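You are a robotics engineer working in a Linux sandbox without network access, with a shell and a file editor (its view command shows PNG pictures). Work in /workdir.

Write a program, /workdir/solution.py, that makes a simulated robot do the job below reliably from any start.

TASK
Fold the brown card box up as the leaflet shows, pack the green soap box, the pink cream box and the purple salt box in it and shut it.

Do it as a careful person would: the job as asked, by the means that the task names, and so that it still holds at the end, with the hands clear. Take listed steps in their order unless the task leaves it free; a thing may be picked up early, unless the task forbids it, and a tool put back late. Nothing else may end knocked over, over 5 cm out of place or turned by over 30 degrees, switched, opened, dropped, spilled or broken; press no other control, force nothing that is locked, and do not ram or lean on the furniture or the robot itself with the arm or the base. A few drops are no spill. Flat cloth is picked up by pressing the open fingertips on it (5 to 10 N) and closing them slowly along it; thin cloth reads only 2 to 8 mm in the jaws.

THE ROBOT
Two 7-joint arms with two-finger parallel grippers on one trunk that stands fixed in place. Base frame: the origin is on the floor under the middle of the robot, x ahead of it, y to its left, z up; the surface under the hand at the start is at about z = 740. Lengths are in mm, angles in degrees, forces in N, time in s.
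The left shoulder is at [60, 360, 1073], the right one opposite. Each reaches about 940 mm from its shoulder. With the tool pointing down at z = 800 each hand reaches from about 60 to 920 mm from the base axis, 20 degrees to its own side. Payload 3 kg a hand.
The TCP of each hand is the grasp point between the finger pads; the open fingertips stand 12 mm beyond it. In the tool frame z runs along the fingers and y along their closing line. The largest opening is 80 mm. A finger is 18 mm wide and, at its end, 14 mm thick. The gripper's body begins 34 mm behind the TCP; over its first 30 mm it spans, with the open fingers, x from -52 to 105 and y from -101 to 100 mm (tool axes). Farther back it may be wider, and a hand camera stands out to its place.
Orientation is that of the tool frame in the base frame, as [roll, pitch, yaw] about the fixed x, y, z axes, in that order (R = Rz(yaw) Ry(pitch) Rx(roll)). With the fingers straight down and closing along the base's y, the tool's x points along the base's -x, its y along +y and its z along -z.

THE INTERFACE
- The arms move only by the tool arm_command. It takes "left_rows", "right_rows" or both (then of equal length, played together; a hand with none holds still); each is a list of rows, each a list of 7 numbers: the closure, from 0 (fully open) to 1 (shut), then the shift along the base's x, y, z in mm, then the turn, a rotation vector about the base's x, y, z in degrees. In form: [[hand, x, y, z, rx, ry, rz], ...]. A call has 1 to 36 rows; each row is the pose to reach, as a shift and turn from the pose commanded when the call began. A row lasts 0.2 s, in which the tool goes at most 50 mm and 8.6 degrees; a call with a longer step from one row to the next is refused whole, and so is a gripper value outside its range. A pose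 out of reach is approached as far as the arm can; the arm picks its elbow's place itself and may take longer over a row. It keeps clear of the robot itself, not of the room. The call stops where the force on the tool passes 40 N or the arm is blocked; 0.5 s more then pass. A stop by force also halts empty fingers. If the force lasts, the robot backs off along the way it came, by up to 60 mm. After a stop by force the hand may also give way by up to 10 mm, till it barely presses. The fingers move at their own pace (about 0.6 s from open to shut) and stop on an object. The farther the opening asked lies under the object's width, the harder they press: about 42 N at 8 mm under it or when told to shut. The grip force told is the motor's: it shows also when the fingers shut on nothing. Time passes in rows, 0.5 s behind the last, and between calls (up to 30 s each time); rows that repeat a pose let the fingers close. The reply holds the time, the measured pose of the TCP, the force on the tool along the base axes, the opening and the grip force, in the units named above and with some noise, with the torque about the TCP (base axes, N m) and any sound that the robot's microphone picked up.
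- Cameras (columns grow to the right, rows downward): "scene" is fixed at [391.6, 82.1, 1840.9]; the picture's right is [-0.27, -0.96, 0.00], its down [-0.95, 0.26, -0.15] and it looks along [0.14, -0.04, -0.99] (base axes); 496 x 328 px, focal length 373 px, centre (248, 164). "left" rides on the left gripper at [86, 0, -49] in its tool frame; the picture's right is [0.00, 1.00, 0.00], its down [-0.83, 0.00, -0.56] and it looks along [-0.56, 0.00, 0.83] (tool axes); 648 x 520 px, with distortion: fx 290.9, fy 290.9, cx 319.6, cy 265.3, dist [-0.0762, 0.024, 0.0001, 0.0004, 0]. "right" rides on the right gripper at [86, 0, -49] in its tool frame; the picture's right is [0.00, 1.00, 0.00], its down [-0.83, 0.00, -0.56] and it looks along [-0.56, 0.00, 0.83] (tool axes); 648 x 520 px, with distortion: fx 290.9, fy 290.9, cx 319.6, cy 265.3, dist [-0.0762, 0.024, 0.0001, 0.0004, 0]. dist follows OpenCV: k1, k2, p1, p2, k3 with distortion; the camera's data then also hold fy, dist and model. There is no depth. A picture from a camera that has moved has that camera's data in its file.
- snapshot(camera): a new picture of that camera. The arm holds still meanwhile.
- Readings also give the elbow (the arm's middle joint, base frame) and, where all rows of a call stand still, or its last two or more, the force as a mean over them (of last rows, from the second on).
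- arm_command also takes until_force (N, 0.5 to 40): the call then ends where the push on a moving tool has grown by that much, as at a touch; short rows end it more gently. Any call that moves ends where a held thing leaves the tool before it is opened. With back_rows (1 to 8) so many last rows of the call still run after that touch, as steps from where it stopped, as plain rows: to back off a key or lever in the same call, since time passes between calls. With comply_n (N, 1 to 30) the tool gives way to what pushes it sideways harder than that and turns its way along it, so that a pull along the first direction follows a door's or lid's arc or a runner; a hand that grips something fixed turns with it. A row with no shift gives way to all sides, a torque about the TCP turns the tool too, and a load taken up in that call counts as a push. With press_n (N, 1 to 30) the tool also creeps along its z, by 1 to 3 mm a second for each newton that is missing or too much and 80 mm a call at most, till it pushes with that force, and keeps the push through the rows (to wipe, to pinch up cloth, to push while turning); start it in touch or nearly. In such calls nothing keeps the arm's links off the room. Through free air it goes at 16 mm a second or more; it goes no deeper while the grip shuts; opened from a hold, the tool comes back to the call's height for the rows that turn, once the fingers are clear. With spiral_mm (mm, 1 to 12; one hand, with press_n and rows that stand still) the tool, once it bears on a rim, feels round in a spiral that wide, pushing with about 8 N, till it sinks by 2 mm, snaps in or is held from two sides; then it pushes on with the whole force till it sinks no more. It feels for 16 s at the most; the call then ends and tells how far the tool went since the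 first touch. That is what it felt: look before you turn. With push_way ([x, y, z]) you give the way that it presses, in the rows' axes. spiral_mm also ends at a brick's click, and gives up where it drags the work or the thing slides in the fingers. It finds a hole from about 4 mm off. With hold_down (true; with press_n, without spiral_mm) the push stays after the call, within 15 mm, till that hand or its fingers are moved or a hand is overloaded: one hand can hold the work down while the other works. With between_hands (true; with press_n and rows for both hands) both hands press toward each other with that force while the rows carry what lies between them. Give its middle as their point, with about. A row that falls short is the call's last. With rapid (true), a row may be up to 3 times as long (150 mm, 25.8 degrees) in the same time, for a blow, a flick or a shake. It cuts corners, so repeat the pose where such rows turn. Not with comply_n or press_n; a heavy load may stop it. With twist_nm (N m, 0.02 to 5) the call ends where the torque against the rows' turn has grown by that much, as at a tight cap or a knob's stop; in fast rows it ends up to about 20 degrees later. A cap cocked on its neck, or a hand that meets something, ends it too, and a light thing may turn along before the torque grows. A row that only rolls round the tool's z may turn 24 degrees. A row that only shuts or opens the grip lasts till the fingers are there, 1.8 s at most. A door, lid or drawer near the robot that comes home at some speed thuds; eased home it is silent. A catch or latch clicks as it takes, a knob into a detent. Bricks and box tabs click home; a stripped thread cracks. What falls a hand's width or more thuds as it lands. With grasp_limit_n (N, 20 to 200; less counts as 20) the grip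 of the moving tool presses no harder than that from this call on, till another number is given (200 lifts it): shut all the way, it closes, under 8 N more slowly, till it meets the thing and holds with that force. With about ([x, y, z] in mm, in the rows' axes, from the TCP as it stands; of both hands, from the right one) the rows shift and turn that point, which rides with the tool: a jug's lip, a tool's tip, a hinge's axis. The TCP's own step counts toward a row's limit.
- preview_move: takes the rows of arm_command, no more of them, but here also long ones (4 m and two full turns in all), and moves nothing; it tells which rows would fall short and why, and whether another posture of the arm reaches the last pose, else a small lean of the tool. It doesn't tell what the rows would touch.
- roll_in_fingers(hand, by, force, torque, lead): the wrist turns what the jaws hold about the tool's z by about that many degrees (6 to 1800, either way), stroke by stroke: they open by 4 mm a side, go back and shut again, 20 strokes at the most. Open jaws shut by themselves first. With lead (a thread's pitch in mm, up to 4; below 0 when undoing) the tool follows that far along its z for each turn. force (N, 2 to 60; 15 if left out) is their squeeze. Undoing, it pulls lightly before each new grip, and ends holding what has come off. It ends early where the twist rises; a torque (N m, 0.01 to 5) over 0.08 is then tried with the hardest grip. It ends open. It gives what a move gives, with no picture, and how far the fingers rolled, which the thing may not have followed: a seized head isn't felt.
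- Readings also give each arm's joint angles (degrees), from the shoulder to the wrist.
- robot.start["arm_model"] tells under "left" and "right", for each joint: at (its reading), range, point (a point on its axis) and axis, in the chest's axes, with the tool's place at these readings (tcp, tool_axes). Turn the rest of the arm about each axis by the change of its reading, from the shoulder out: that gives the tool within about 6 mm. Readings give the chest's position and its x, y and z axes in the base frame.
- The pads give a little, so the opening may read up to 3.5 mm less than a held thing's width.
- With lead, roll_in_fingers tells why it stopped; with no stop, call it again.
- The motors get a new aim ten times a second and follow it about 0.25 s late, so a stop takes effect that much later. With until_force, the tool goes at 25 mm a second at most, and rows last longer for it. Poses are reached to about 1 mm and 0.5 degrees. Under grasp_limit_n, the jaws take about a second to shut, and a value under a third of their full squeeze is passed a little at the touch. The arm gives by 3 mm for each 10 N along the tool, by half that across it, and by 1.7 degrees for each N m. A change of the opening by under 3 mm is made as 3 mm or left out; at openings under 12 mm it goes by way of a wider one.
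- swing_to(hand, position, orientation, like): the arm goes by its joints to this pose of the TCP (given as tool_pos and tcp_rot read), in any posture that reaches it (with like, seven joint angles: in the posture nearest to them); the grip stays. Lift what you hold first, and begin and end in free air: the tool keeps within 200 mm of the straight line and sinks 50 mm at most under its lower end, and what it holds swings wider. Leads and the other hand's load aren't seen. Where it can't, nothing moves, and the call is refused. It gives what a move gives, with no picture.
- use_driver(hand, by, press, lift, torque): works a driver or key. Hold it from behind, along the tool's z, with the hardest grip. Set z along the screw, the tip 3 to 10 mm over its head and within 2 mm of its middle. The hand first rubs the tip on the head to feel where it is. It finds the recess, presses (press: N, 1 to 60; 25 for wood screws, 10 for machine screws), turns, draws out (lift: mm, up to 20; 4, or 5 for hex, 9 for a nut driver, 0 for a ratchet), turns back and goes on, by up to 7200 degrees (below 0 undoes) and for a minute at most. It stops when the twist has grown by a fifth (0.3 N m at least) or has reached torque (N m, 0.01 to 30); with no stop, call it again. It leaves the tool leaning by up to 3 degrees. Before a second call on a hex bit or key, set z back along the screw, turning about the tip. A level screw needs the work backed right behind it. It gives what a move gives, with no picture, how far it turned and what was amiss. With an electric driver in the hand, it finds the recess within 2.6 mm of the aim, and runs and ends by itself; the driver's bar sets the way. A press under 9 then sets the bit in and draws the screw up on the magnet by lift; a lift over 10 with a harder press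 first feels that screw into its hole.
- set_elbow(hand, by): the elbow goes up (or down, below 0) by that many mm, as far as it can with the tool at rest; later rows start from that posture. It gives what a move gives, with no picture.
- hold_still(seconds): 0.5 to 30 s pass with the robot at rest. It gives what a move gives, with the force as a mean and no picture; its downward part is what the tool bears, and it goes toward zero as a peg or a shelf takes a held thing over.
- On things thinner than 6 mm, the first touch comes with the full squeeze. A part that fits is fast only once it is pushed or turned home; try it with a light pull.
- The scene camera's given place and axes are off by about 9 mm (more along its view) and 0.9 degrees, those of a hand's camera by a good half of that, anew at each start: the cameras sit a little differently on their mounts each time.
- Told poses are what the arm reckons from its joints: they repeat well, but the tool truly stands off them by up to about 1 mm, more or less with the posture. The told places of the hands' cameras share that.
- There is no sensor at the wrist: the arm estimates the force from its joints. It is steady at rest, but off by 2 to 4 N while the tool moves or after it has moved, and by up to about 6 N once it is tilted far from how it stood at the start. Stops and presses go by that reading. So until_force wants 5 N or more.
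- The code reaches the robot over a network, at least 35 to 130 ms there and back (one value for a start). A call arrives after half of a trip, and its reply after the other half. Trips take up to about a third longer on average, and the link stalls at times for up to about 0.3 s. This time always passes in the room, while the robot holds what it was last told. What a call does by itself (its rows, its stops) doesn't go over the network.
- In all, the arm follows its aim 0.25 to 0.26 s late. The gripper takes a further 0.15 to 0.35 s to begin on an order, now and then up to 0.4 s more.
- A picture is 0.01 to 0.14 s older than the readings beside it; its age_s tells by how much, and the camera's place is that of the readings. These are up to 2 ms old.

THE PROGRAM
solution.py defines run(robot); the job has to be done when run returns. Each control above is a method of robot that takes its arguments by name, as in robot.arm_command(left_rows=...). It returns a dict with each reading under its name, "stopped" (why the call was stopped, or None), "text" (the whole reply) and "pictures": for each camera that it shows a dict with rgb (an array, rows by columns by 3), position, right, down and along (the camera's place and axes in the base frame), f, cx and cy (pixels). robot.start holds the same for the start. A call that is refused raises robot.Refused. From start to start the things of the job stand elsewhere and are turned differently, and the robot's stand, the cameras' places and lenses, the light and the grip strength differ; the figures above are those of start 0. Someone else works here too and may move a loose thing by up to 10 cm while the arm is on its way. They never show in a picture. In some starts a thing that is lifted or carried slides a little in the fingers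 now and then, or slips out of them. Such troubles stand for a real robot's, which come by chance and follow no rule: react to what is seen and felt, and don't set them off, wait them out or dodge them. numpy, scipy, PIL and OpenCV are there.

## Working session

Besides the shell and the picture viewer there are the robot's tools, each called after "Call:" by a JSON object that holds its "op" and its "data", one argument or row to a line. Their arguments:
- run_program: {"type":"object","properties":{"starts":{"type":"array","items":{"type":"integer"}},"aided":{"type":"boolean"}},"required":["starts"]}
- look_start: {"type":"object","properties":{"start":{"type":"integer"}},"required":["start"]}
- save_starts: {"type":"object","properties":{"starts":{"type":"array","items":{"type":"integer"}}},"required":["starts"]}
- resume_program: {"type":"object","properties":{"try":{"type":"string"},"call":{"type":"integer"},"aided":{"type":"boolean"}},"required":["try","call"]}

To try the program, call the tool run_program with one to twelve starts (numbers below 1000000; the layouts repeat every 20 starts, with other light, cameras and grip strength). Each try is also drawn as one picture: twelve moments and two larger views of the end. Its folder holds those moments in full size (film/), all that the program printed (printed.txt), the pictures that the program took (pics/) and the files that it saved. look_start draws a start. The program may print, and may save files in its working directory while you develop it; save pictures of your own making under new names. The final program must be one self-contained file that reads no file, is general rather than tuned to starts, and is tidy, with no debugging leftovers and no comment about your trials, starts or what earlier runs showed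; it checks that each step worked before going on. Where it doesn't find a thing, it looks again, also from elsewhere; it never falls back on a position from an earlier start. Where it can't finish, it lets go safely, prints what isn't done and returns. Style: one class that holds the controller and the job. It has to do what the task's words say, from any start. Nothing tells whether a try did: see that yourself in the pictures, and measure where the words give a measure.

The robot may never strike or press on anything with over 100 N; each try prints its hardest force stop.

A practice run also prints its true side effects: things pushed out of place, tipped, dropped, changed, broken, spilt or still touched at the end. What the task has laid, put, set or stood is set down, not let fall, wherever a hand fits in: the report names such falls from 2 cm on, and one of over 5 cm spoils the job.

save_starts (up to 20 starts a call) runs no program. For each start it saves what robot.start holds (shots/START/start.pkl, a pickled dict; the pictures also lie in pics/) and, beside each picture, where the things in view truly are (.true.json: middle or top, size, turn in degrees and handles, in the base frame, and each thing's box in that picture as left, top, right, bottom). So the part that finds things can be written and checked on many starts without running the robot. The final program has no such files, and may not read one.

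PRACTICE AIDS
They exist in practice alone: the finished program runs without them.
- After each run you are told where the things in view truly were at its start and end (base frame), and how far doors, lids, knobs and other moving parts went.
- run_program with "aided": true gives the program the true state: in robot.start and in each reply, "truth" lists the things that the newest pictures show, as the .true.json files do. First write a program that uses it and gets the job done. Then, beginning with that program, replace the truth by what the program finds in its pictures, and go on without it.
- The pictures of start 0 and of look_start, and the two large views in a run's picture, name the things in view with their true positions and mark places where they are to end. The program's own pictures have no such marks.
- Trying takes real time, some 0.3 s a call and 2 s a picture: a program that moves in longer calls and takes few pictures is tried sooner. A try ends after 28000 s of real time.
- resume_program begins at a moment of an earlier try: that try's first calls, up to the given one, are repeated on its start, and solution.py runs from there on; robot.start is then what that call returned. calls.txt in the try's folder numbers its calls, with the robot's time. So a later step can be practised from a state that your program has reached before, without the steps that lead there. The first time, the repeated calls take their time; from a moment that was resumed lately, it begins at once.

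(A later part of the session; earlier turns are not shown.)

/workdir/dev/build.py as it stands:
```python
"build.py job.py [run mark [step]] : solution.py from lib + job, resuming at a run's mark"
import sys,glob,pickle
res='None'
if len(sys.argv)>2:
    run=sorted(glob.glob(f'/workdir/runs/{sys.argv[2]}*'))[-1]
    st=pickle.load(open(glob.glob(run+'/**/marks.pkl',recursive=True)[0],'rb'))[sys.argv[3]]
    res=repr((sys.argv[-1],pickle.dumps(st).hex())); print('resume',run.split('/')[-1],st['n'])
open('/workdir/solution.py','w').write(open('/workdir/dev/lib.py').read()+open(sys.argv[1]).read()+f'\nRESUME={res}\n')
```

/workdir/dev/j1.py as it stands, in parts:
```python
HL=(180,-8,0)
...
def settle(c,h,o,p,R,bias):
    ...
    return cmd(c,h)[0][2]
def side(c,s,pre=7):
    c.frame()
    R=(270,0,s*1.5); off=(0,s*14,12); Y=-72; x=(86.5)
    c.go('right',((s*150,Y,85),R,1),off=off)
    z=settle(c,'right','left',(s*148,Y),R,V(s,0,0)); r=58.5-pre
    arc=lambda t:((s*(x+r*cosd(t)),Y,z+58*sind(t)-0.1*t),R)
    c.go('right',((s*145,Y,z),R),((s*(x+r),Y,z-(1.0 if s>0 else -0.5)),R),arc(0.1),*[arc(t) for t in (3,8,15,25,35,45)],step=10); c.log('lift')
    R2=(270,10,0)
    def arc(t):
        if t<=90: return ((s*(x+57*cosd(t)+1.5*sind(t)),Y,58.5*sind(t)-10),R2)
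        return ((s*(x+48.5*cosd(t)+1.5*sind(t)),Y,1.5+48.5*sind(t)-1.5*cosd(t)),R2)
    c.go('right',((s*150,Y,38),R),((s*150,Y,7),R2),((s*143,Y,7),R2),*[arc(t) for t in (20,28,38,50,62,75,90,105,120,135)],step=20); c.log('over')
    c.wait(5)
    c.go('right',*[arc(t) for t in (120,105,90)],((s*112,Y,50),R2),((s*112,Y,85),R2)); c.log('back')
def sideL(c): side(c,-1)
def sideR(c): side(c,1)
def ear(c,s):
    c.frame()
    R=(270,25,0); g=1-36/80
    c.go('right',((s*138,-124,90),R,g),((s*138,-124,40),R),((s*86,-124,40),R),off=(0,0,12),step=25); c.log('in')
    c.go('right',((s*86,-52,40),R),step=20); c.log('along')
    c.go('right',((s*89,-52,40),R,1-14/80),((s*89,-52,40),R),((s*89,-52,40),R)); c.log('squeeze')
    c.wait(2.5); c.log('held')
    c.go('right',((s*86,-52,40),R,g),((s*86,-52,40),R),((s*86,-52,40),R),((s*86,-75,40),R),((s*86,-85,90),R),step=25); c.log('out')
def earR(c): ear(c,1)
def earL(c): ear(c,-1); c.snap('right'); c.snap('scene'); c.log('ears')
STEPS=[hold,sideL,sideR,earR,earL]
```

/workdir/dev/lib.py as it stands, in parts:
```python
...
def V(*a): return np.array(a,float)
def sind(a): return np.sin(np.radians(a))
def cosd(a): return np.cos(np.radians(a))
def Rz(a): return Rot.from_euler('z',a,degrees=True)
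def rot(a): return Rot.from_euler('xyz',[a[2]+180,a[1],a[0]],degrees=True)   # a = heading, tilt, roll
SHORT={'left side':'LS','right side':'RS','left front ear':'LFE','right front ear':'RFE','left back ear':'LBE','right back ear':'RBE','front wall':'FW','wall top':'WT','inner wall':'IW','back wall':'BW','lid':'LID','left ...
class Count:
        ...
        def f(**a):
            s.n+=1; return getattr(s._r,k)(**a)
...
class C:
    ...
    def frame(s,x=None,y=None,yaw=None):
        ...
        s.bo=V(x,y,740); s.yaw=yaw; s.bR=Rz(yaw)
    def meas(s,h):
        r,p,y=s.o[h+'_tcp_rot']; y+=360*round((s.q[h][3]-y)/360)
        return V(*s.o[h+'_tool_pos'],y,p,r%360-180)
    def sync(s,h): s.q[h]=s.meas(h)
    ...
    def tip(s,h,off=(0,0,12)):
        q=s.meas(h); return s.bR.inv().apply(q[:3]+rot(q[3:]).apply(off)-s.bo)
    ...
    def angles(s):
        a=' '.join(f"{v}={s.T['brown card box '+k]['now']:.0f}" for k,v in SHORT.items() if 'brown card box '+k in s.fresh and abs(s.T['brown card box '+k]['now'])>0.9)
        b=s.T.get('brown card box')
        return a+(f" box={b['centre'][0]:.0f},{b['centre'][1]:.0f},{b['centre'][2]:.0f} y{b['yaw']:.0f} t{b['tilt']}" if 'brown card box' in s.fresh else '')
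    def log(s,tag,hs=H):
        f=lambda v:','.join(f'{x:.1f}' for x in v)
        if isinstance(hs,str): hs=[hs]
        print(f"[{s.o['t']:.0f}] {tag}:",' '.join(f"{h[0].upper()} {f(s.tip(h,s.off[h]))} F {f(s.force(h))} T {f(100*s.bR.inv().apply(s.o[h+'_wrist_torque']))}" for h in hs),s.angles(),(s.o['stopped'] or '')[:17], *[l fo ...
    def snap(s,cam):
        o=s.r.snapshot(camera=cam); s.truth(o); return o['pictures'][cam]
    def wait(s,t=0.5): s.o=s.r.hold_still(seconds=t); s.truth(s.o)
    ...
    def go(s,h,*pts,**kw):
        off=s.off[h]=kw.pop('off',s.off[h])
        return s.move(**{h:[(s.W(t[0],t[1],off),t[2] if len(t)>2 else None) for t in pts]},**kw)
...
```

Call:
{"op": "resume_program", "data": {
  "try": "018_start8",
  "call": 5,
  "aided": true
}}

```text
start 8: the program ran to its end; ended at 67 s after 28 calls; force stops 0; side effects: post box is still touched; post box back is still touched; picture: runs/021_start8/film.png
truly, at the start (base frame, mm): brown card box middle [519.0, 142.0, 741.0], turned 1.0 degrees; green soap box middle [564.0, -214.0, 751.0], turned -152.0 degrees; brown card box inside top [519.0, 144.0, 743.0], turned 1.0 degrees; pink cream box middle [545.0, -302.0, 751.0], turned -11.0 degrees; purple salt box middle [765.0, -258.0, 751.0], turned -108.0 degrees; brown card box back wall middle [517.0, 263.0, 741.0], turned to -0.0 degrees (shut 90.0, open 0.0); brown card box right side middle [635.0, 144.0, 741.0], turned to -0.0 degrees (shut 90.0, open 0.0); brown card box right back ear middle [632.0, 262.0, 741.0], turned to 0.0 degrees (shut 90.0, open 0.0); brown card box left side middle [403.0, 140.0, 741.0], turned to -0.0 degrees (shut 90.0, open 0.0); brown card box front wall middle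 [521.0, 22.0, 741.0], turned to -0.0 degrees (shut 90.0, open 0.0); brown card box left back ear middle [401.0, 258.0, 741.0], turned to 0.0 degrees (shut 90.0, open 0.0); brown card box right front ear middle [636.0, 27.0, 741.0], turned to -0.0 degrees (shut 90.0, open 0.0); brown card box inner wall middle [522.0, -43.0, 741.0], turned to -0.0 degrees (shut 90.0, open 0.0); brown card box wall top middle [521.0, -11.0, 741.0], turned to -0.0 degrees (shut 90.0, open 0.0); brown card box left front ear middle [405.0, 23.0, 741.0], turned to -0.0 degrees (shut 90.0, open 0.0); brown card box lid middle [515.0, 379.0, 741.0], turned to 0.0 degrees (shut 90.0, open 0.0)
truly, at the end (base frame, mm): brown card box middle [520.0, 145.0, 741.0], turned 0.0 degrees; green soap box middle [564.0, -214.0, 751.0], turned -152.0 degrees; brown card box inside top [520.0, 147.0, 743.0], turned 0.0 degrees; pink cream box middle [545.0, -302.0, 751.0], turned -11.0 degrees; purple salt box middle [765.0, -258.0, 751.0], turned -108.0 degrees; brown card box back wall middle [521.0, 266.0, 741.0], turned to 0.0 degrees (shut 90.0, open 0.0); brown card box right back ear middle [615.0, 262.0, 769.0], turned to -1.2 degrees (shut 90.0, open 0.0); brown card box left front ear middle [405.0, 28.0, 748.0], turned to 0.0 degrees (shut 90.0, open 0.0); brown card box left back ear middle [406.0, 263.0, 748.0], turned to 0.9 degrees (shut 90.0, open 0.0); brown card box right side middle [614.0, 145.0, 770.0], turned to 75.4 degrees (shut 90.0, open 0.0); brown card box left side middle [405.0, 145.0, 748.0], turned to 12.1 degrees (shut 90.0, open 0.0); brown card box front wall middle [520.0, 24.0, 741.0], turned to -0.0 degrees (shut 90.0, open 0.0); brown card box wall top middle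 [520.0, -8.0, 742.0], turned to 1.2 degrees (shut 90.0, open 0.0); brown card box lid middle [521.0, 381.0, 741.0], turned to -0.0 degrees (shut 90.0, open 0.0); brown card box inner wall middle [520.0, -40.0, 743.0], turned to 0.8 degrees (shut 90.0, open 0.0); brown card box right lid wing middle [626.0, 385.0, 742.0], turned to 0.1 degrees (shut 90.0, open 0.0)
truly, parts that move: brown card box back wall turns from 90 (shut) to 0 (open) degrees: -0 at the start, -0 to 1.3 on the way, 0 at the end; brown card box right side turns from 90 (shut) to 0 (open) degrees: -0 at the start, -0 to 130.2 on the way, 75.4 at the end; brown card box right back ear turns from 90 (shut) to 0 (open) degrees: 0 at the start, -1.2 to 0.1 on the way, -1.2 at the end; brown card box left side turns from 90 (shut) to 0 (open) degrees: -0 at the start, -0 to 36 on the way, 12.1 at the end; brown card box front wall turns from 90 (shut) to 0 (open) degrees: -0 at the start, -6.4 to -0 on the way, -0 at the end; brown card box left back ear turns from 90 (shut) to 0 (open) degrees: 0 at the start, 0 to 0.9 on the way, 0.9 at the end; brown card box right front ear turns from 90 (shut) to 0 (open) degrees: -0 at the start, -0 to 17.7 on the way, 2.2 at the end; brown card box inner wall turns from 90 (shut) to 0 (open) degrees: -0 at the start, -0 to 0.8 on the way, 0.8 at the end
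2.0 LS=12 box=524,143,741 y2 t0 stopped in row 5 
[33] up: L -0.2,84.4,4.0 F -3.5,2.5,22.0 T 11.2,4.6,-10.0 R 147.1,-72.6,0.5 F -0.1,0.5,0.0 T -4.0,1.1,-2.0 LS=12 box=524,143,741 y2 t0 
[35] lift: L -0.5,83.7,4.3 F -5.4,0.2,22.2 T 2.4,10.9,-35.0 R 126.4,-73.8,38.6 F 7.9,-1.5,0.9 T -16.2,-6.5,-12.0 LS=12 RS=41 box=522,142,741 y1 t0 
[39] over: L -0.4,83.5,4.3 F -4.5,-0.1,21.8 T 4.3,9.9,-45.0 R 54.2,-71.1,40.0 F 1.7,0.6,4.3 T -5.8,7.2,6.0 LS=12 RS=128 box=522,142,741 y1 t0 
[46] back: L -0.3,83.5,4.3 F -4.9,0.1,22.1 T 3.3,8.9,-39.0 R 112.4,-71.4,85.1 F 1.0,0.9,1.4 T -7.8,6.3,1.0 LS=12 RS=74 box=522,142,741 y1 t0 
--- earR (call 21)
frame 522.0 142.2 0.72
[48] in: L -0.7,83.5,4.9 F -6.6,-0.7,24.5 T -21.7,20.3,-64.0 R 90.0,-124.9,40.0 F 8.4,1.0,-1.3 T -7.2,-19.9,-16.0 LS=12 RS=113 RFE=18 FW=-6 WT=4 BW=1 box=521,141,744 y0 t2 
[49] along: L 0.3,85.8,4.1 F -3.5,2.1,22.5 T 21.2,12.7,-27.0 R 87.0,-53.2,40.5 F 1.7,-1.8,2.0 T -16.2,-15.8,5.0 LS=12 RS=130 RBE=-1 WT=1 box=520,145,741 y0 t0 
[51] squeeze: L 0.3,85.8,4.1 F -3.5,2.6,22.0 T 19.1,10.8,-25.0 R 88.8,-51.5,40.8 F 0.9,0.3,3.0 T -7.2,-13.9,0.0 LS=12 RS=115 RFE=2 RBE=-1 WT=1 box=520,145,741 y0 t0 
[54] held: L 0.4,85.8,4.1 F -3.4,2.7,21.9 T 18.1,10.8,-24.0 R 88.8,-51.5,40.7 F 1.1,0.3,3.1 T -7.2,-12.9,1.0 LS=12 RS=115 RFE=2 RBE=-1 WT=1 box=520,145,741 y0 t0 
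[56] out: L 0.4,85.7,4.1 F -2.8,2.9,20.9 T 19.1,11.8,-26.0 R 85.7,-84.6,89.2 F 0.6,1.1,0.4 T -16.9,4.2,4.0 LS=12 RS=75 RFE=2 RBE=-1 WT=1 box=520,145,741 y0 t0 
--- earL (call 26)
frame 520.2 145.4 -0.12
[59] in: L 1.0,82.4,4.1 F -3.4,2.1,22.7 T 19.0,12.0,-23.0 R -85.9,-123.8,39.7 F -0.1,0.4,0.1 T -1.0,-9.0,-8.0 LS=12 RS=75 RFE=2 RBE=-1 WT=1 box=520,145,741 y0 t0 
[60] along: L 1.0,82.4,4.1 F -2.6,1.4,21.6 T 20.0,12.0,-29.0 R -85.7,-52.1,39.6 F 0.7,0.4,-0.2 T -5.0,7.0,2.0 LS=12 RS=75 RFE=2 RBE=-1 WT=1 box=520,145,741 y0 t0 
[62] squeeze: L 1.1,82.4,4.1 F -2.9,2.2,21.8 T 20.0,12.0,-22.0 R -88.3,-51.7,40.2 F 0.7,0.9,0.7 T -11.0,-2.0,4.0 LS=12 RS=75 RBE=-1 WT=1 box=520,145,741 y0 t0 
[65] held: L 1.1,82.3,4.1 F -2.9,2.1,21.8 T 19.0,11.0,-22.0 R -88.3,-51.7,40.1 F 0.8,0.9,0.7 T -13.0,-2.0,2.0 LS=12 RS=75 RBE=-1 WT=1 box=520,145,741 y0 t0 
[67] out: L 1.1,82.3,4.1 F -2.6,2.6,21.4 T 18.0,10.0,-19.0 R -85.8,-84.7,89.8 F 0.8,1.3,0.4 T -16.0,-6.0,6.0 LS=12 RS=75 RBE=-1 WT=1 box=520,145,741 y0 t0 
[67] ears: L 1.1,82.3,4.1 F -2.6,2.6,21.4 T 18.0,10.0,-19.0 R -85.8,-84.7,89.8 F 0.8,1.3,0.4 T -16.0,-6.0,6.0 LS=12 RS=75 RBE=-1 WT=1 box=520,145,741 y0 t0 
--- end (call 33)
```

```bash
cd /workdir && head -12 runs/021_start8/printed.txt
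```

```text
--- sideL (call 5)
frame 519.0 142.4 1.11
[11] table: R -148.2,-72.5,-2.4 F 0.0,0.4,0.2 T -5.1,-5.9,-3.0  box=519,142,741 y1 t0 
[12] up: L -0.0,84.1,4.3 F -5.4,0.2,22.3 T -7.8,8.2,-6.0 R -148.6,-72.6,-2.2 F 0.0,0.5,0.1 T -6.1,-6.9,-4.0  box=519,142,741 y1 t0 
[14] lift: L 3.4,84.7,4.1 F 3.0,0.7,17.9 T 1.8,-8.0,10.0 R -127.0,-73.7,32.5 F -6.7,-3.3,0.3 T -6.9,5.1,-5.0 LS=36 box=524,143,741 y2 t0 
[18] over: L 3.4,84.7,4.1 F 2.6,0.5,18.7 T 2.8,-9.1,6.0 R -54.0,-72.4,36.8 F 0.1,2.4,0.6 T -21.0,0.4,-2.0 LS=12 box=524,143,741 y2 t0 
[26] back: L 3.4,84.7,4.1 F 2.8,0.5,18.6 T 1.8,-8.0,5.0 R -111.6,-71.9,85.1 F -1.1,0.5,0.6 T -15.2,-12.7,-7.0 LS=12 box=524,143,741 y2 t0 
--- sideR (call 13)
frame 523.8 142.8 1.94
[32] table: R 147.3,-72.5,0.3 F 0.0,0.4,0.1 T -3.0,1.1,-2.0 LS=12 box=524,143,741 y2 t0 stopped in row 5 
[33] up: L -0.2,84.4,4.0 F -3.5,2.5,22.0 T 11.2,4.6,-10.0 R 147.1,-72.6,0.5 F -0.1,0.5,0.0 T -4.0,1.1,-2.0 LS=12 box=524,143,741 y2 t0 
[35] lift: L -0.5,83.7,4.3 F -5.4,0.2,22.2 T 2.4,10.9,-35.0 R 126.4,-73.8,38.6 F 7.9,-1.5,0.9 T -16.2,-6.5,-12.0 LS=12 RS=41 box=522,142,741 y1 t0 
```

```bash
cd /workdir && python3 - <<'E'
s=open('/workdir/dev/lib.py').read()
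s=s.replace("    def meas(s,h):","""    def attach(s,h):
        q=s.meas(h); s.att=(h,s.tip(h),q[3]-s.yaw)
    def track(s):
        h,p,a=s.att; q=s.meas(h); s.yaw=q[3]-a; s.bR=Rz(s.yaw); s.bo=q[:3]+rot(q[3:]).apply((0,0,12))-s.bR.apply(p); s.bo[2]=740
        k=(s.bo.copy(),s.yaw,s.bR); print('track',s.bo[:2].round(1),round(s.yaw,2),end=' '); s.frame(); s.bo,s.yaw,s.bR=k
    def meas(s,h):""")
open('/workdir/dev/lib.py','w').write(s)
s=open('/workdir/dev/j1.py').read()
s=s[:s.index('def side(c')]+'''def side(c,s,pre=7):
    if s<0: c.attach('left')
    c.track()
    R=(270,0,s*1.5); off=(0,s*14,12); Y=-72; x=(86.5)
    c.go('right',((s*150,Y,85),R,1),off=off)
    z=settle(c,'right','left',(s*148,Y),R,V(s,0,0)); r=58.5-pre; c.track()
    arc=lambda t:((s*(x+r*cosd(t)),Y,z+58*sind(t)-0.1*t),R)
    c.go('right',((s*145,Y,z),R),((s*(x+r),Y,z-(1.0 if s>0 else -0.5)),R),arc(0.1),*[arc(t) for t in (3,8,15,25,35,45,55)],step=10); c.log('lift'); c.track()
    R2=(270,10,0)
    def arc(t):
        if t<=90: return ((s*(x+54*cosd(t)+1.5*sind(t)),Y,58.5*sind(t)-11),R2)
        return ((s*(x+48.5*cosd(t)+1.5*sind(t)),Y,1.5+48.5*sind(t)-1.5*cosd(t)),R2)
    c.go('right',((s*150,Y,38),R),((s*150,Y,4),R2),((s*139,Y,5),R2),*[arc(t) for t in (22,30,40,50,62,75,90,105,120,130,138)],step=20); c.log('over')
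    c.wait(5)
    c.go('right',*[arc(t) for t in (120,105,90)],((s*112,Y,50),R2),((s*112,Y,85),R2)); c.log('back')
def sideL(c): side(c,-1)
def sideR(c): side(c,1)
def ear(c,s):
    c.track()
    R=(270,12,-20*s); g=1-40/80; z=28
    c.go('right',((s*106,-140,95),R,g),((s*106,-140,z),R),off=(0,s*34,12),step=25); c.log('down')
    for a in (30,60,85):
        c.go('right',*[((s*(89-44*sind(b)),-97-44*cosd(b),z),R) for b in (a-15,a)]); c.log('in')
    R=(270,20,-8*s)
    c.go('right',((s*45,-85,z+2),R),((s*47,-53,z+8),R),step=20); c.log('along')
    R=(270,20,0)
    c.go('right',*[((s*85,-53,z+6),R,1-14/80)]*3,off=(0,0,12)); c.log('squeeze')
    c.wait(2.5); c.log('held')
    c.go('right',*[((s*80,-53,z+6),R,g)]*3,((s*80,-75,z+10),R),((s*80,-85,90),R),step=25); c.log('out')
def earR(c): ear(c,1)
def earL(c): ear(c,-1); c.snap('right'); c.snap('scene'); c.log('ears')
STEPS=[hold,sideL,sideR,earR,earL]
'''
open('/workdir/dev/j1.py','w').write(s)
E
python3 dev/build.py dev/j1.py 018 liftL sideL
```

```text
resume 018_start8 5
```

Call:
{"op": "resume_program", "data": {
  "try": "018_start8",
  "call": 5,
  "aided": true
}}

```text
start 8: the program ran to its end; ended at 74 s after 34 calls; force stops 0; side effects: post box is still touched; post box back is still touched; picture: runs/022_start8/film.png
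truly, at the start (base frame, mm): brown card box middle [519.0, 142.0, 741.0], turned 1.0 degrees; green soap box middle [564.0, -214.0, 751.0], turned -152.0 degrees; brown card box inside top [519.0, 144.0, 743.0], turned 1.0 degrees; pink cream box middle [545.0, -302.0, 751.0], turned -11.0 degrees; purple salt box middle [765.0, -258.0, 751.0], turned -108.0 degrees; brown card box back wall middle [517.0, 263.0, 741.0], turned to -0.0 degrees (shut 90.0, open 0.0); brown card box right side middle [635.0, 144.0, 741.0], turned to -0.0 degrees (shut 90.0, open 0.0); brown card box right back ear middle [632.0, 262.0, 741.0], turned to 0.0 degrees (shut 90.0, open 0.0); brown card box left side middle [403.0, 140.0, 741.0], turned to -0.0 degrees (shut 90.0, open 0.0); brown card box front wall middle [521.0, 22.0, 741.0], turned to -0.0 degrees (shut 90.0, open 0.0); brown card box left back ear middle [401.0, 258.0, 741.0], turned to 0.0 degrees (shut 90.0, open 0.0); brown card box right front ear middle [636.0, 27.0, 741.0], turned to -0.0 degrees (shut 90.0, open 0.0); brown card box inner wall middle [522.0, -43.0, 741.0], turned to -0.0 degrees (shut 90.0, open 0.0); brown card box wall top middle [521.0, -11.0, 741.0], turned to -0.0 degrees (shut 90.0, open 0.0); brown card box left front ear middle [405.0, 23.0, 741.0], turned to -0.0 degrees (shut 90.0, open 0.0); brown card box lid middle [515.0, 379.0, 741.0], turned to 0.0 degrees (shut 90.0, open 0.0)
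truly, at the end (base frame, mm): brown card box middle [523.0, 142.0, 741.0], turned 1.0 degrees; green soap box middle [564.0, -214.0, 751.0], turned -152.0 degrees; brown card box inside top [523.0, 144.0, 743.0], turned 1.0 degrees; pink cream box middle [545.0, -302.0, 751.0], turned -11.0 degrees; purple salt box middle [765.0, -258.0, 751.0], turned -108.0 degrees; brown card box back wall middle [521.0, 263.0, 741.0], turned to 0.0 degrees (shut 90.0, open 0.0); brown card box left front ear middle [462.0, 56.0, 776.0], turned to 95.8 degrees (shut 90.0, open 0.0); brown card box right back ear middle [614.0, 262.0, 770.0], turned to -1.1 degrees (shut 90.0, open 0.0); brown card box left back ear middle [428.0, 258.0, 770.0], turned to -1.2 degrees (shut 90.0, open 0.0); brown card box left side middle [431.0, 140.0, 770.0], turned to 78.7 degrees (shut 90.0, open 0.0); brown card box right side middle [616.0, 144.0, 770.0], turned to 77.4 degrees (shut 90.0, open 0.0); brown card box front wall middle [526.0, 21.0, 742.0], turned to -0.0 degrees (shut 90.0, open 0.0); brown card box wall top middle [527.0, -11.0, 742.0], turned to -0.0 degrees (shut 90.0, open 0.0); brown card box lid middle [518.0, 378.0, 741.0], turned to -0.0 degrees (shut 90.0, open 0.0); brown card box right front ear middle [589.0, 58.0, 776.0], turned to 96.0 degrees (shut 90.0, open 0.0); brown card box inner wall middle [527.0, -43.0, 742.0], turned to -0.0 degrees (shut 90.0, open 0.0)
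truly, parts that move: brown card box back wall turns from 90 (shut) to 0 (open) degrees: -0 at the start, -0 to -0 on the way, 0 at the end; brown card box right side turns from 90 (shut) to 0 (open) degrees: -0 at the start, -0 to 134.9 on the way, 77.4 at the end; brown card box right back ear turns from 90 (shut) to 0 (open) degrees: 0 at the start, -1.2 to 0.1 on the way, -1.1 at the end; brown card box left side turns from 90 (shut) to 0 (open) degrees: -0 at the start, -0 to 135.5 on the way, 78.7 at the end; brown card box front wall turns from 90 (shut) to 0 (open) degrees: -0 at the start, -0 to -0 on the way, -0 at the end; brown card box left back ear turns from 90 (shut) to 0 (open) degrees: 0 at the start, -2.1 to 0 on the way, -1.2 at the end; brown card box right front ear turns from 90 (shut) to 0 (open) degrees: -0 at the start, -1.2 to 167.4 on the way, 96 at the end; brown card box inner wall turns from 90 (shut) to 0 (open) degrees: -0 at the start, -0 to -0 on the way, -0 at the end
 -0.0,84.3,4.2 F -4.9,-0.7,22.1 T 15.2,9.7,-34.0 R 45.9,-100.9,27.7 F 0.4,-0.0,1.6 T -12.3,-12.7,12.0 LS=78 RS=80 LFE=-1 RFE=86 LBE=-1 RBE=-1 box=523,142,741 y1 t0 
[52] along: L 0.1,84.3,4.2 F -4.5,-1.7,22.3 T 18.2,9.6,-34.0 R 47.7,-52.7,35.9 F -0.0,-0.2,1.0 T -3.1,-3.9,5.0 LS=78 RS=73 LFE=-1 RFE=144 LBE=-1 RBE=-1 box=523,142,741 y1 t0 
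[54] squeeze: L 0.2,84.3,4.2 F -4.5,-0.0,22.2 T 12.2,7.7,-28.0 R 85.3,-53.1,33.8 F 1.1,-0.5,0.7 T -3.9,3.1,-5.0 LS=78 RS=84 RFE=167 LBE=-1 RBE=-1 box=523,142,741 y1 t0 
[57] held: L 0.2,84.3,4.2 F -4.5,-0.1,22.1 T 12.2,7.7,-27.0 R 85.3,-53.0,33.8 F 1.5,-0.6,0.6 T -3.9,4.1,-5.0 LS=78 RS=84 RFE=167 LBE=-1 RBE=-1 box=523,142,741 y1 t0 
[59] out: L -0.0,84.2,4.1 F -3.9,-0.1,21.2 T 14.2,7.7,-29.0 R 80.5,-85.0,89.2 F 0.8,1.5,-0.7 T -10.0,-0.8,4.0 LS=78 RS=77 RFE=96 LBE=-1 RBE=-1 box=523,142,741 y1 t0 
--- earL (call 29)
track [523.4 142.1] 1.41 frame 522.8 142.4 1.1
[62] down: L -0.0,84.3,4.1 F -3.9,-0.7,21.9 T 10.3,10.8,-26.0 R -105.5,-139.8,27.9 F 0.5,0.5,-0.6 T -8.1,-2.8,2.0 LS=78 RS=77 LFE=-1 RFE=96 LBE=-1 RBE=-1 box=523,142,741 y1 t0 
[63] in: L -0.0,84.3,4.1 F -4.2,-0.8,22.1 T 10.2,9.8,-26.0 R -66.6,-134.7,27.2 F -0.8,-0.1,-1.7 T -12.1,-2.7,-4.0 LS=86 RS=77 LFE=33 RFE=96 LBE=-1 RBE=-1 box=523,142,741 y1 t0 
[64] in: L 0.1,84.3,4.1 F -3.8,-0.7,22.2 T 10.2,8.8,-26.0 R -50.1,-119.3,27.5 F -1.1,-0.3,-1.1 T -23.5,-18.4,1.0 LS=87 RS=77 LFE=61 RFE=96 LBE=-1 RBE=-1 box=523,142,741 y1 t0 
[65] in: L 0.1,84.3,4.1 F -3.9,-0.6,22.3 T 9.2,6.8,-24.0 R -45.1,-101.3,27.0 F 0.1,-0.2,-0.5 T -19.1,-5.5,-3.0 LS=80 RS=77 LFE=86 RFE=96 LBE=-1 RBE=-1 box=523,142,741 y1 t0 
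[67] along: L 0.2,84.3,4.1 F -3.5,-0.6,21.7 T 7.2,7.8,-22.0 R -46.6,-53.1,35.5 F 0.3,0.6,0.5 T -6.2,-9.8,-3.0 LS=74 RS=77 LFE=142 RFE=96 LBE=-1 RBE=-1 box=523,142,741 y1 t0 
[68] squeeze: L 0.2,84.3,4.1 F -3.4,-0.3,21.4 T 7.2,7.8,-23.0 R -84.9,-53.6,33.3 F -0.3,2.1,-0.2 T -17.0,-1.6,-5.0 LS=88 RS=77 LFE=169 RFE=96 LBE=-1 RBE=-1 box=523,142,741 y1 t0 
[72] held: L 0.3,84.3,4.1 F -3.3,-0.6,21.4 T 9.2,6.8,-20.0 R -84.5,-53.6,33.5 F -0.7,0.8,-0.8 T -9.0,-1.8,-2.0 LS=88 RS=77 LFE=168 RFE=96 LBE=-1 RBE=-1 box=523,142,741 y1 t0 
[74] out: L 0.4,84.2,4.1 F -2.9,-0.4,21.6 T 8.1,5.8,-17.0 R -80.3,-86.0,89.4 F 0.0,1.4,-0.3 T -12.0,1.3,4.0 LS=79 RS=77 LFE=96 RFE=96 LBE=-1 RBE=-1 box=523,142,741 y1 t0 
[74] ears: L 0.4,84.2,4.1 F -2.9,-0.4,21.6 T 8.1,5.8,-17.0 R -80.3,-86.0,89.4 F 0.0,1.4,-0.3 T -12.0,1.3,4.0 LS=79 RS=77 LFE=96 RFE=96 LBE=-1 RBE=-1 box=523,142,741 y1 t0 
--- end (call 39)
```

```bash
cd /workdir; head -24 runs/022_start8/printed.txt
```

```text
--- sideL (call 5)
track [519.  142.4] 1.11 frame 519.0 142.4 1.11
[11] table: R -148.2,-72.5,-2.4 F 0.0,0.4,0.2 T -5.1,-5.9,-3.0  box=519,142,741 y1 t0 
[12] up: L -0.0,84.1,4.3 F -5.4,0.2,22.3 T -7.8,8.2,-6.0 R -148.6,-72.6,-2.2 F 0.0,0.5,0.1 T -6.1,-6.9,-4.0  box=519,142,741 y1 t0 
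track [519.1 142.2] 1.11 frame 519.4 142.4 0.97
[14] lift: L 3.5,85.1,4.1 F 3.4,1.1,18.1 T 1.7,-14.0,8.0 R -120.3,-74.0,39.4 F -9.7,-4.7,2.7 T -6.2,-8.9,-6.0 LS=46 box=524,143,741 y2 t0 
track [523.9 143.1] 1.91 frame 524.2 143.2 1.94
[18] over: L -0.0,84.2,4.1 F 3.4,0.7,18.4 T 2.6,-13.1,7.0 R -54.2,-72.4,35.3 F -5.0,-0.3,1.6 T -12.7,10.4,-5.0 LS=135 LFE=-1 LBE=-1 box=524,143,741 y2 t0 
[26] back: L -0.1,84.2,4.1 F 3.1,0.9,18.1 T 2.5,-14.1,3.0 R -113.0,-72.7,85.0 F 0.0,0.6,-0.1 T -17.1,-3.4,-10.0 LS=78 LFE=-1 LBE=-1 box=524,143,741 y2 t0 
--- sideR (call 13)
track [523.8 143. ] 1.81 frame 524.2 143.2 1.94
[30] table: R 147.5,-72.1,0.3 F -1.3,-1.4,1.8 T 13.1,3.6,-4.0 LS=78 LBE=-1 box=524,143,741 y2 t0 stopped in row 5 
[32] up: L -0.2,84.2,4.0 F -4.1,2.6,22.2 T 12.7,-9.4,1.0 R 147.4,-72.2,0.5 F -0.1,-1.0,0.0 T 9.8,-5.3,-7.0 LS=78 LBE=-1 box=524,143,741 y2 t0 
track [523.8 142.9] 1.81 frame 524.2 143.2 1.94
[34] lift: L -0.3,83.7,4.2 F -5.8,0.2,22.4 T 14.3,9.6,-34.0 R 120.0,-74.7,45.2 F 7.1,-2.4,1.7 T -11.2,-5.7,0.0 LS=78 RS=50 LBE=-1 box=522,142,741 y1 t0 
track [522.8 142.3] 1.21 frame 522.4 142.4 0.97
[38] over: L -0.0,84.2,4.2 F -5.8,-0.2,22.5 T 14.2,10.7,-34.0 R 53.1,-73.1,36.5 F 6.6,2.5,0.7 T -13.3,-12.7,1.0 LS=78 RS=134 LFE=-1 LBE=-1 box=522,142,741 y1 t0 
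[45] back: L 0.1,84.2,4.2 F -4.9,-0.3,21.3 T 15.2,9.7,-34.0 R 112.1,-72.6,84.9 F 0.6,0.7,0.6 T -9.9,7.2,-1.0 LS=78 RS=78 RFE=-1 LBE=-1 RBE=-1 box=522,142,741 y1 t0 
--- earR (call 21)
track [523.  142.2] 1.21 frame 522.4 142.4 0.97
[47] down: L -0.1,84.3,4.2 F -5.3,-0.3,22.4 T 12.2,9.7,-32.0 R 106.2,-140.2,28.0 F 0.8,1.5,1.0 T -20.1,-2.6,12.0 LS=78 RS=78 RFE=-1 LBE=-1 RBE=-1 box=522,142,741 y1 t0 
[49] in: L -0.0,84.3,4.2 F -5.0,-0.3,22.0 T 14.2,8.7,-32.0 R 67.5,-135.0,27.6 F 0.0,0.0,1.6 T -5.1,-3.9,17.0 LS=78 RS=85 RFE=30 LBE=-1 RBE=-1 box=522,142,741 y1 t0 
[50] in: L -0.0,84.3,4.2 F -4.7,-0.8,21.9 T 16.2,8.7,-32.0 R 51.3,-118.5,27.4 F 0.4,-0.0,1.7 T -2.2,-9.0,10.0 LS=78 RS=86 LFE=-1 RFE=61 LBE=-1 RBE=-1 box=522,142,741 y1 t0 
[51] in: L -0.0,84.3,4.2 F -4.9,-0.7,22.1 T 15.2,9.7,-34.0 R 45.9,-100.9,27.7 F 0.4,-0.0,1.6 T -12.3,-12.7,12.0 LS=78 RS=80 LFE=-1 RFE=86 LBE=-1 RBE=-1 box=523,142,741 y1 t0 
```

```bash
cd /workdir && cat >> dev/j1.py <<'E'
def front1(c):
    c.track()
    R=(180,0,1.5); off=(0,14,12)
    c.go('right',((-50,-200,110),(270,0,0),1),((0,-217,100),R),off=off)
    z=settle(c,'right','left',(0,-216.5),R,V(0,-1,0)); r=122-6; c.track()
    arc=lambda t:((0,-91.5-r*cosd(t),z+r*sind(t)),R)
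    c.go('right',((0,-213.5,z),R),((0,-209,z),R),*[arc(t) for t in (2,5,10,17,25)],step=15); c.log('lift')
    c.go('right',*[arc(t) for t in (33,42)],step=15); c.log('lift')
    c.go('right',((0,-222,75),R),((0,-222,14),R),step=25); c.log('off')
def front2(c):
    c.track(); g=0.5
    c.go('right',((0,-207,15),(180,0,0)),((0,-202,30),(180,0,-3)),((0,-196,46),(180,0,-8)),((0,-176,71),(180,0,-15)),step=20); c.log('curl')
    c.go('right',((0,-160,80),(180,0,-20),g),((0,-141,86),(180,0,-25)),off=(0,34,12),step=10); c.log('curl')
    R=(180,0,-30)
    c.go('right',((0,-115,78),R),((0,-97,69),R),step=15); c.log('push')
    c.go('right',((0,-88,69),R),step=15); c.log('push')
    c.wait(2); c.log('held')
def roll(c):
    c.track(); R=(180,0,-30)
    def M(psi,s):
        H3=V(-91.5+6.8*sind(psi/2),59.5+6.8*cosd(psi/2)); k=1.5+7*abs(sind(psi-60))
        return ((0,*(H3+s*V(sind(psi),cosd(psi))+k*V(-cosd(psi),sind(psi)))),R)
    c.go('right',M(35,14),M(50,20),off=(0,27,12),step=10); c.log('wipe')
    c.go('right',M(70,26),step=10); c.log('wipe')
    c.sync('left'); c.go('left',((0,85,12),HL),((0,200,120),HL)); c.log('away')
    c.go('right',M(90,31),M(110,30),step=10); c.log('wipe')
    c.snap('left')
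    c.go('right',((0,-94,34),(180,0,-20)),((0,-94,32),(180,0,0)),off=(0,-20,12),step=10); c.log('upright','right')
    c.go('right',*[((0,y,32),(180,0,0),1-gp/80) for y,gp in ((-78,32),(-82,24),(-85,16),(-88,10),(-88,6),(-88,6),(-88,6))],off=(0,0,12)); c.log('shut','right'); print(c.o['text'])
    c.snap('left'); c.snap('right')
STEPS+=[front1,front2,roll]
E
python3 dev/build.py dev/j1.py 022 end front1
```

```text
resume 022_start8 39
```

Call:
{"op": "resume_program", "data": {
  "try": "022_start8",
  "call": 39,
  "aided": true
}}

```text
start 8: the program ran to its end; ended at 104 s after 21 calls; force stops 0; side effects: none; picture: runs/023_start8/film.png
truly, at the start (base frame, mm): brown card box middle [519.0, 142.0, 741.0], turned 1.0 degrees; green soap box middle [564.0, -214.0, 751.0], turned -152.0 degrees; brown card box inside top [519.0, 144.0, 743.0], turned 1.0 degrees; pink cream box middle [545.0, -302.0, 751.0], turned -11.0 degrees; purple salt box middle [765.0, -258.0, 751.0], turned -108.0 degrees; brown card box back wall middle [517.0, 263.0, 741.0], turned to -0.0 degrees (shut 90.0, open 0.0); brown card box right side middle [635.0, 144.0, 741.0], turned to -0.0 degrees (shut 90.0, open 0.0); brown card box right back ear middle [632.0, 262.0, 741.0], turned to 0.0 degrees (shut 90.0, open 0.0); brown card box left side middle [403.0, 140.0, 741.0], turned to -0.0 degrees (shut 90.0, open 0.0); brown card box front wall middle [521.0, 22.0, 741.0], turned to -0.0 degrees (shut 90.0, open 0.0); brown card box left back ear middle [401.0, 258.0, 741.0], turned to 0.0 degrees (shut 90.0, open 0.0); brown card box right front ear middle [636.0, 27.0, 741.0], turned to -0.0 degrees (shut 90.0, open 0.0); brown card box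 inner wall middle [522.0, -43.0, 741.0], turned to -0.0 degrees (shut 90.0, open 0.0); brown card box wall top middle [521.0, -11.0, 741.0], turned to -0.0 degrees (shut 90.0, open 0.0); brown card box left front ear middle [405.0, 23.0, 741.0], turned to -0.0 degrees (shut 90.0, open 0.0); brown card box lid middle [515.0, 379.0, 741.0], turned to 0.0 degrees (shut 90.0, open 0.0)
truly, at the end (base frame, mm): brown card box middle [524.0, 142.0, 741.0], turned 1.0 degrees; green soap box middle [564.0, -214.0, 751.0], turned -152.0 degrees; brown card box inside top [524.0, 144.0, 743.0], turned 1.0 degrees; pink cream box middle [545.0, -302.0, 751.0], turned -11.0 degrees; purple salt box middle [765.0, -258.0, 751.0], turned -108.0 degrees; brown card box front wall middle [526.0, 21.0, 744.0], turned to 5.9 degrees (shut 90.0, open 0.0); brown card box right front ear middle [590.0, 58.0, 776.0], turned to 95.9 degrees (shut 90.0, open 0.0); brown card box left front ear middle [462.0, 55.0, 776.0], turned to 95.7 degrees (shut 90.0, open 0.0); brown card box wall top middle [527.0, -11.0, 748.0], turned to -1.4 degrees (shut 90.0, open 0.0); brown card box inner wall middle [528.0, -43.0, 750.0], turned to -1.0 degrees (shut 90.0, open 0.0); brown card box right side middle [616.0, 144.0, 770.0], turned to 77.4 degrees (shut 90.0, open 0.0); brown card box lid middle [518.0, 378.0, 742.0], turned to -0.0 degrees (shut 90.0, open 0.0); brown card box left side middle [431.0, 140.0, 770.0], turned to 78.6 degrees (shut 90.0, open 0.0); brown card box back wall middle [521.0, 263.0, 742.0], turned to 0.0 degrees (shut 90.0, open 0.0); brown card box left back ear middle [428.0, 257.0, 770.0], turned to -1.2 degrees (shut 90.0, open 0.0); brown card box right back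 ear middle [614.0, 262.0, 770.0], turned to -1.1 degrees (shut 90.0, open 0.0)
truly, parts that move: brown card box back wall turns from 90 (shut) to 0 (open) degrees: -0 at the start, -0 to -0 on the way, 0 at the end; brown card box right side turns from 90 (shut) to 0 (open) degrees: -0 at the start, -0 to 134.9 on the way, 77.4 at the end; brown card box right back ear turns from 90 (shut) to 0 (open) degrees: 0 at the start, -1.2 to 0.1 on the way, -1.1 at the end; brown card box left side turns from 90 (shut) to 0 (open) degrees: -0 at the start, -0 to 135.5 on the way, 78.6 at the end; brown card box front wall turns from 90 (shut) to 0 (open) degrees: -0 at the start, -0 to 28.1 on the way, 5.9 at the end; brown card box left back ear turns from 90 (shut) to 0 (open) degrees: 0 at the start, -2.1 to 0 on the way, -1.2 at the end; brown card box right front ear turns from 90 (shut) to 0 (open) degrees: -0 at the start, -1.2 to 167.4 on the way, 95.9 at the end; brown card box inner wall turns from 90 (shut) to 0 (open) degrees: -0 at the start, -1 to 13.1 on the way, -1 at the end
.0,84.2,3.8 F -2.6,2.6,22.1 T 20.1,4.4,-16.0 R -0.3,-96.9,68.2 F -0.5,0.4,-0.1 T 4.7,-9.1,3.0 LS=79 RS=77 LFE=96 RFE=96 LBE=-1 RBE=-1 FW=6 WT=-1 IW=-1 box=524,142,741 y1 t0 
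[91] push: L -0.0,84.2,3.8 F -2.3,2.8,22.1 T 18.2,5.5,-19.0 R -0.0,-88.3,68.5 F 0.5,1.0,-0.2 T -8.0,-0.8,4.0 LS=79 RS=77 LFE=96 RFE=96 LBE=-1 RBE=-1 FW=6 WT=-1 IW=-1 box=524,142,741 y1 t0 
[94] held: L -0.0,84.2,3.8 F -2.3,3.4,21.8 T 16.1,4.5,-16.0 R -0.2,-88.3,68.5 F 0.5,1.2,-0.1 T -10.1,-4.7,3.0 LS=79 RS=77 LFE=96 RFE=96 LBE=-1 RBE=-1 FW=6 WT=-1 IW=-1 box=524,142,741 y1 t0 
--- roll (call 51)
track [524.8 141.8] 1.71 frame 523.8 142.0 1.23
[95] wipe: L -0.1,84.3,3.8 F -1.9,2.7,21.4 T 18.2,6.5,-18.0 R -0.5,-75.3,80.4 F -0.1,0.0,0.5 T 1.7,-10.1,10.0 LS=79 RS=77 LFE=96 RFE=96 LBE=-1 RBE=-1 FW=6 WT=-1 IW=-1 box=524,142,741 y1 t0 
[96] wipe: L -0.1,84.3,3.8 F -2.3,3.7,21.8 T 13.1,4.6,-15.0 R -0.3,-64.2,76.0 F 1.0,0.5,0.3 T -2.1,-4.9,6.0 LS=79 RS=77 LFE=96 RFE=96 LBE=-1 RBE=-1 FW=6 WT=-1 IW=-1 box=524,142,741 y1 t0 
[98] away: L -1.6,199.6,112.9 F 1.5,-1.2,1.0 T 18.3,8.5,-6.0 R 0.1,-64.2,75.9 F 0.8,1.2,0.8 T -1.9,5.1,10.0 LS=79 RS=77 LFE=96 RFE=96 LBE=-1 RBE=-1 FW=6 WT=-1 IW=-1 box=524,142,741 y1 t0 
[99] wipe: L -1.6,199.5,112.9 F 1.0,-1.4,1.2 T 14.2,6.6,-6.0 R -0.4,-54.7,59.0 F 0.4,1.3,1.0 T -13.8,6.4,0.0 LS=79 RS=77 LFE=96 RFE=96 LBE=-1 RBE=-1 FW=6 WT=-1 IW=-1 box=524,142,741 y1 t0 
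[101] upright: R 0.3,-94.9,31.7 F 0.8,-0.5,0.4 T -5.8,7.2,-6.0 LS=79 RS=77 LFE=96 RFE=96 LBE=-1 RBE=-1 FW=6 WT=-1 IW=-1 box=524,142,741 y1 t0 
[104] shut: R -0.6,-88.4,31.1 F -0.1,0.1,0.7 T -10.3,-9.7,-10.0 LS=79 RS=77 LFE=96 RFE=96 LBE=-1 RBE=-1 FW=6 WT=-1 IW=-1 box=524,142,741 y1 t0 
t: 103.7
left_tool_pos: [519.1, 341.1, 864.8]
left_tcp_rot: [180.0, -8.4, -178.2]
left_ft_force: [1.0, -0.8, 1.6]
left_mean force: [1.06, -0.85, 1.55]
left_wrist_torque: [0.11, 0.04, -0.06]
left_finger_gap: 79.9
left_grip_force: 0.0
left_joint angles: [4.1, 9.9, -1.9, 139.4, 1.4, 39.1, 2.9]
left_elbow: [195.2, 353.0, 1370.2]
right_tool_pos: [526.8, 53.5, 783.1]
right_tcp_rot: [-179.7, 0.1, -178.5]
right_ft_force: [-0.1, 0.1, 0.7]
right_mean force: [0.05, 0.1, 0.77]
right_wrist_torque: [-0.1, -0.1, -0.1]
right_finger_gap: 5.5
right_grip_force: 0.0
right_joint angles: [29.6, 39.1, 12.0, 109.0, -14.2, 33.5, 49.3]
right_elbow: [279.3, -216.0, 1267.0]
right joints allow a turn about the tool's z of: [110.0, -280.0]
chest position: [-0.1, 0.0, 1073.0]
chest axes: [[1.0, 0.0, 0.0], [0.0, 1.0, 0.0], [0.0, 0.0, 1.0]]
--- end (call 60)
```

```bash
cd /workdir; head -18 runs/023_start8/printed.txt
```

```text
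--- front1 (call 39)
track [524.2 142. ] 1.61 frame 523.2 142.2 1.23
[80] table: R 0.9,-217.2,0.5 F 0.7,-0.2,0.9 T -4.8,6.1,-7.0 LS=79 RS=77 LFE=96 RFE=96 LBE=-1 RBE=-1 box=523,142,741 y1 t0 stopped in row 4 
[81] up: L 0.1,84.3,3.8 F -3.1,5.5,21.8 T 16.1,4.5,-21.0 R 0.7,-217.2,0.6 F 0.8,-0.4,0.7 T -3.8,8.1,-8.0 LS=79 RS=77 LFE=96 RFE=96 LBE=-1 RBE=-1 box=523,142,741 y1 t0 
track [524.4 142. ] 1.61 frame 523.4 142.2 1.1
[84] lift: L -0.0,84.3,3.8 F -2.4,5.6,21.3 T 15.2,6.6,-20.0 R -0.6,-198.4,49.2 F 0.1,-4.0,1.1 T -22.8,6.6,2.0 LS=79 RS=77 LFE=96 RFE=96 LBE=-1 RBE=-1 FW=13 WT=12 IW=11 box=524,142,741 y1 t0 
[85] lift: L -0.0,84.2,3.8 F -1.8,5.0,20.6 T 18.2,7.5,-19.0 R -0.4,-179.1,78.8 F 0.2,-3.3,0.8 T -7.1,-4.8,2.0 LS=79 RS=77 LFE=96 RFE=96 LBE=-1 RBE=-1 FW=28 WT=14 IW=13 box=524,142,741 y1 t0 
[86] off: L -0.0,84.2,3.8 F -3.0,3.4,22.8 T 14.2,5.6,-16.0 R -0.9,-221.7,13.6 F 1.0,0.2,0.3 T -3.6,13.1,-6.0 LS=79 RS=77 LFE=96 RFE=96 LBE=-1 RBE=-1 FW=6 WT=-1 IW=-1 box=524,142,741 y1 t0 
--- front2 (call 46)
track [524.7 141.9] 1.71 frame 523.8 142.2 1.23
[88] curl: L -0.1,84.3,3.8 F -1.9,3.3,21.5 T 19.2,5.4,-15.0 R -0.5,-176.4,71.1 F 0.1,1.3,-0.1 T -8.3,-8.8,-2.0 LS=79 RS=77 LFE=96 RFE=96 LBE=-1 RBE=-1 FW=6 WT=-1 IW=-1 box=524,142,741 y1 t0 
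[89] curl: L -0.1,84.2,3.8 F -2.5,3.5,21.6 T 15.2,5.6,-15.0 R -0.7,-140.3,85.6 F 0.9,0.9,-0.1 T -7.0,-0.8,10.0 LS=79 RS=77 LFE=96 RFE=96 LBE=-1 RBE=-1 FW=6 WT=-1 IW=-1 box=524,142,741 y1 t0 
[91] push: L -0.0,84.2,3.8 F -2.6,2.6,22.1 T 20.1,4.4,-16.0 R -0.3,-96.9,68.2 F -0.5,0.4,-0.1 T 4.7,-9.1,3.0 LS=79 RS=77 LFE=96 RFE=96 LBE=-1 RBE=-1 FW=6 WT=-1 IW=-1 box=524,142,741 y1 t0 
[91] push: L -0.0,84.2,3.8 F -2.3,2.8,22.1 T 18.2,5.5,-19.0 R -0.0,-88.3,68.5 F 0.5,1.0,-0.2 T -8.0,-0.8,4.0 LS=79 RS=77 LFE=96 RFE=96 LBE=-1 RBE=-1 FW=6 WT=-1 IW=-1 box=524,142,741 y1 t0 
[94] held: L -0.0,84.2,3.8 F -2.3,3.4,21.8 T 16.1,4.5,-16.0 R -0.2,-88.3,68.5 F 0.5,1.2,-0.1 T -10.1,-4.7,3.0 LS=79 RS=77 LFE=96 RFE=96 LBE=-1 RBE=-1 FW=6 WT=-1 IW=-1 box=524,142,741 y1 t0 
--- roll (call 51)
track [524.8 141.8] 1.71 frame 523.8 142.0 1.23
[95] wipe: L -0.1,84.3,3.8 F -1.9,2.7,21.4 T 18.2,6.5,-18.0 R -0.5,-75.3,80.4 F -0.1,0.0,0.5 T 1.7,-10.1,10.0 LS=79 RS=77 LFE=96 RFE=96 LBE=-1 RBE=-1 FW=6 WT=-1 IW=-1 box=524,142,741 y1 t0 
```

```bash
cd /workdir && python3 - <<'E'
s=open('/workdir/dev/j1.py').read()
s=s.replace("for t in (33,42)]","for t in (33,42,52,62)]")
s=s.replace("((0,-222,75),R),((0,-222,14),R)","((0,-185,110),R),((0,-220,70),R),((0,-220,7),R)")
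s=s.replace("((0,-207,15),(180,0,0)),((0,-202,30),(180,0,-3)),((0,-196,46),(180,0,-8)),((0,-176,71),(180,0,-15))","((0,-209,8),(180,0,0)),((0,-205,24),(180,0,0)),((0,-198,40),(180,0,-3)),((0,-187,55),(180,0,-8))")
s=s.replace("((0,-160,80),(180,0,-20),g),((0,-141,86),(180,0,-25))","((0,-161,77),(180,0,-15),g),((0,-137,85),(180,0,-25))")
s=s.replace("; print(c.o['text'])","; print(c.o['right_finger_gap'],c.o['right_grip_force'])")
open('/workdir/dev/j1.py','w').write(s)
s=open('/workdir/dev/lib.py').read()
# compact logs: only angles that changed, torque only on request
s=s.replace(""" T {f(100*s.bR.inv().apply(s.o[h+'_wrist_torque']))}""","")
s=s.replace("""        a=' '.join(f"{v}={s.T['brown card box '+k]['now']:.0f}" for k,v in SHORT.items() if 'brown card box '+k in s.fresh and abs(s.T['brown card box '+k]['now'])>0.9)
""","""        seen=s.__dict__.setdefault('seen',{}); a=''
        for k,v in SHORT.items():
            if 'brown card box '+k in s.fresh:
                n=s.T['brown card box '+k]['now']
                if abs(n-seen.get(v,0))>1.4: a+=f' {v}={n:.0f}'; seen[v]=n
""")
open('/workdir/dev/lib.py','w').write(s)
E
python3 dev/build.py dev/j1.py 022 end front1
```

```text
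resume 022_start8 39
```

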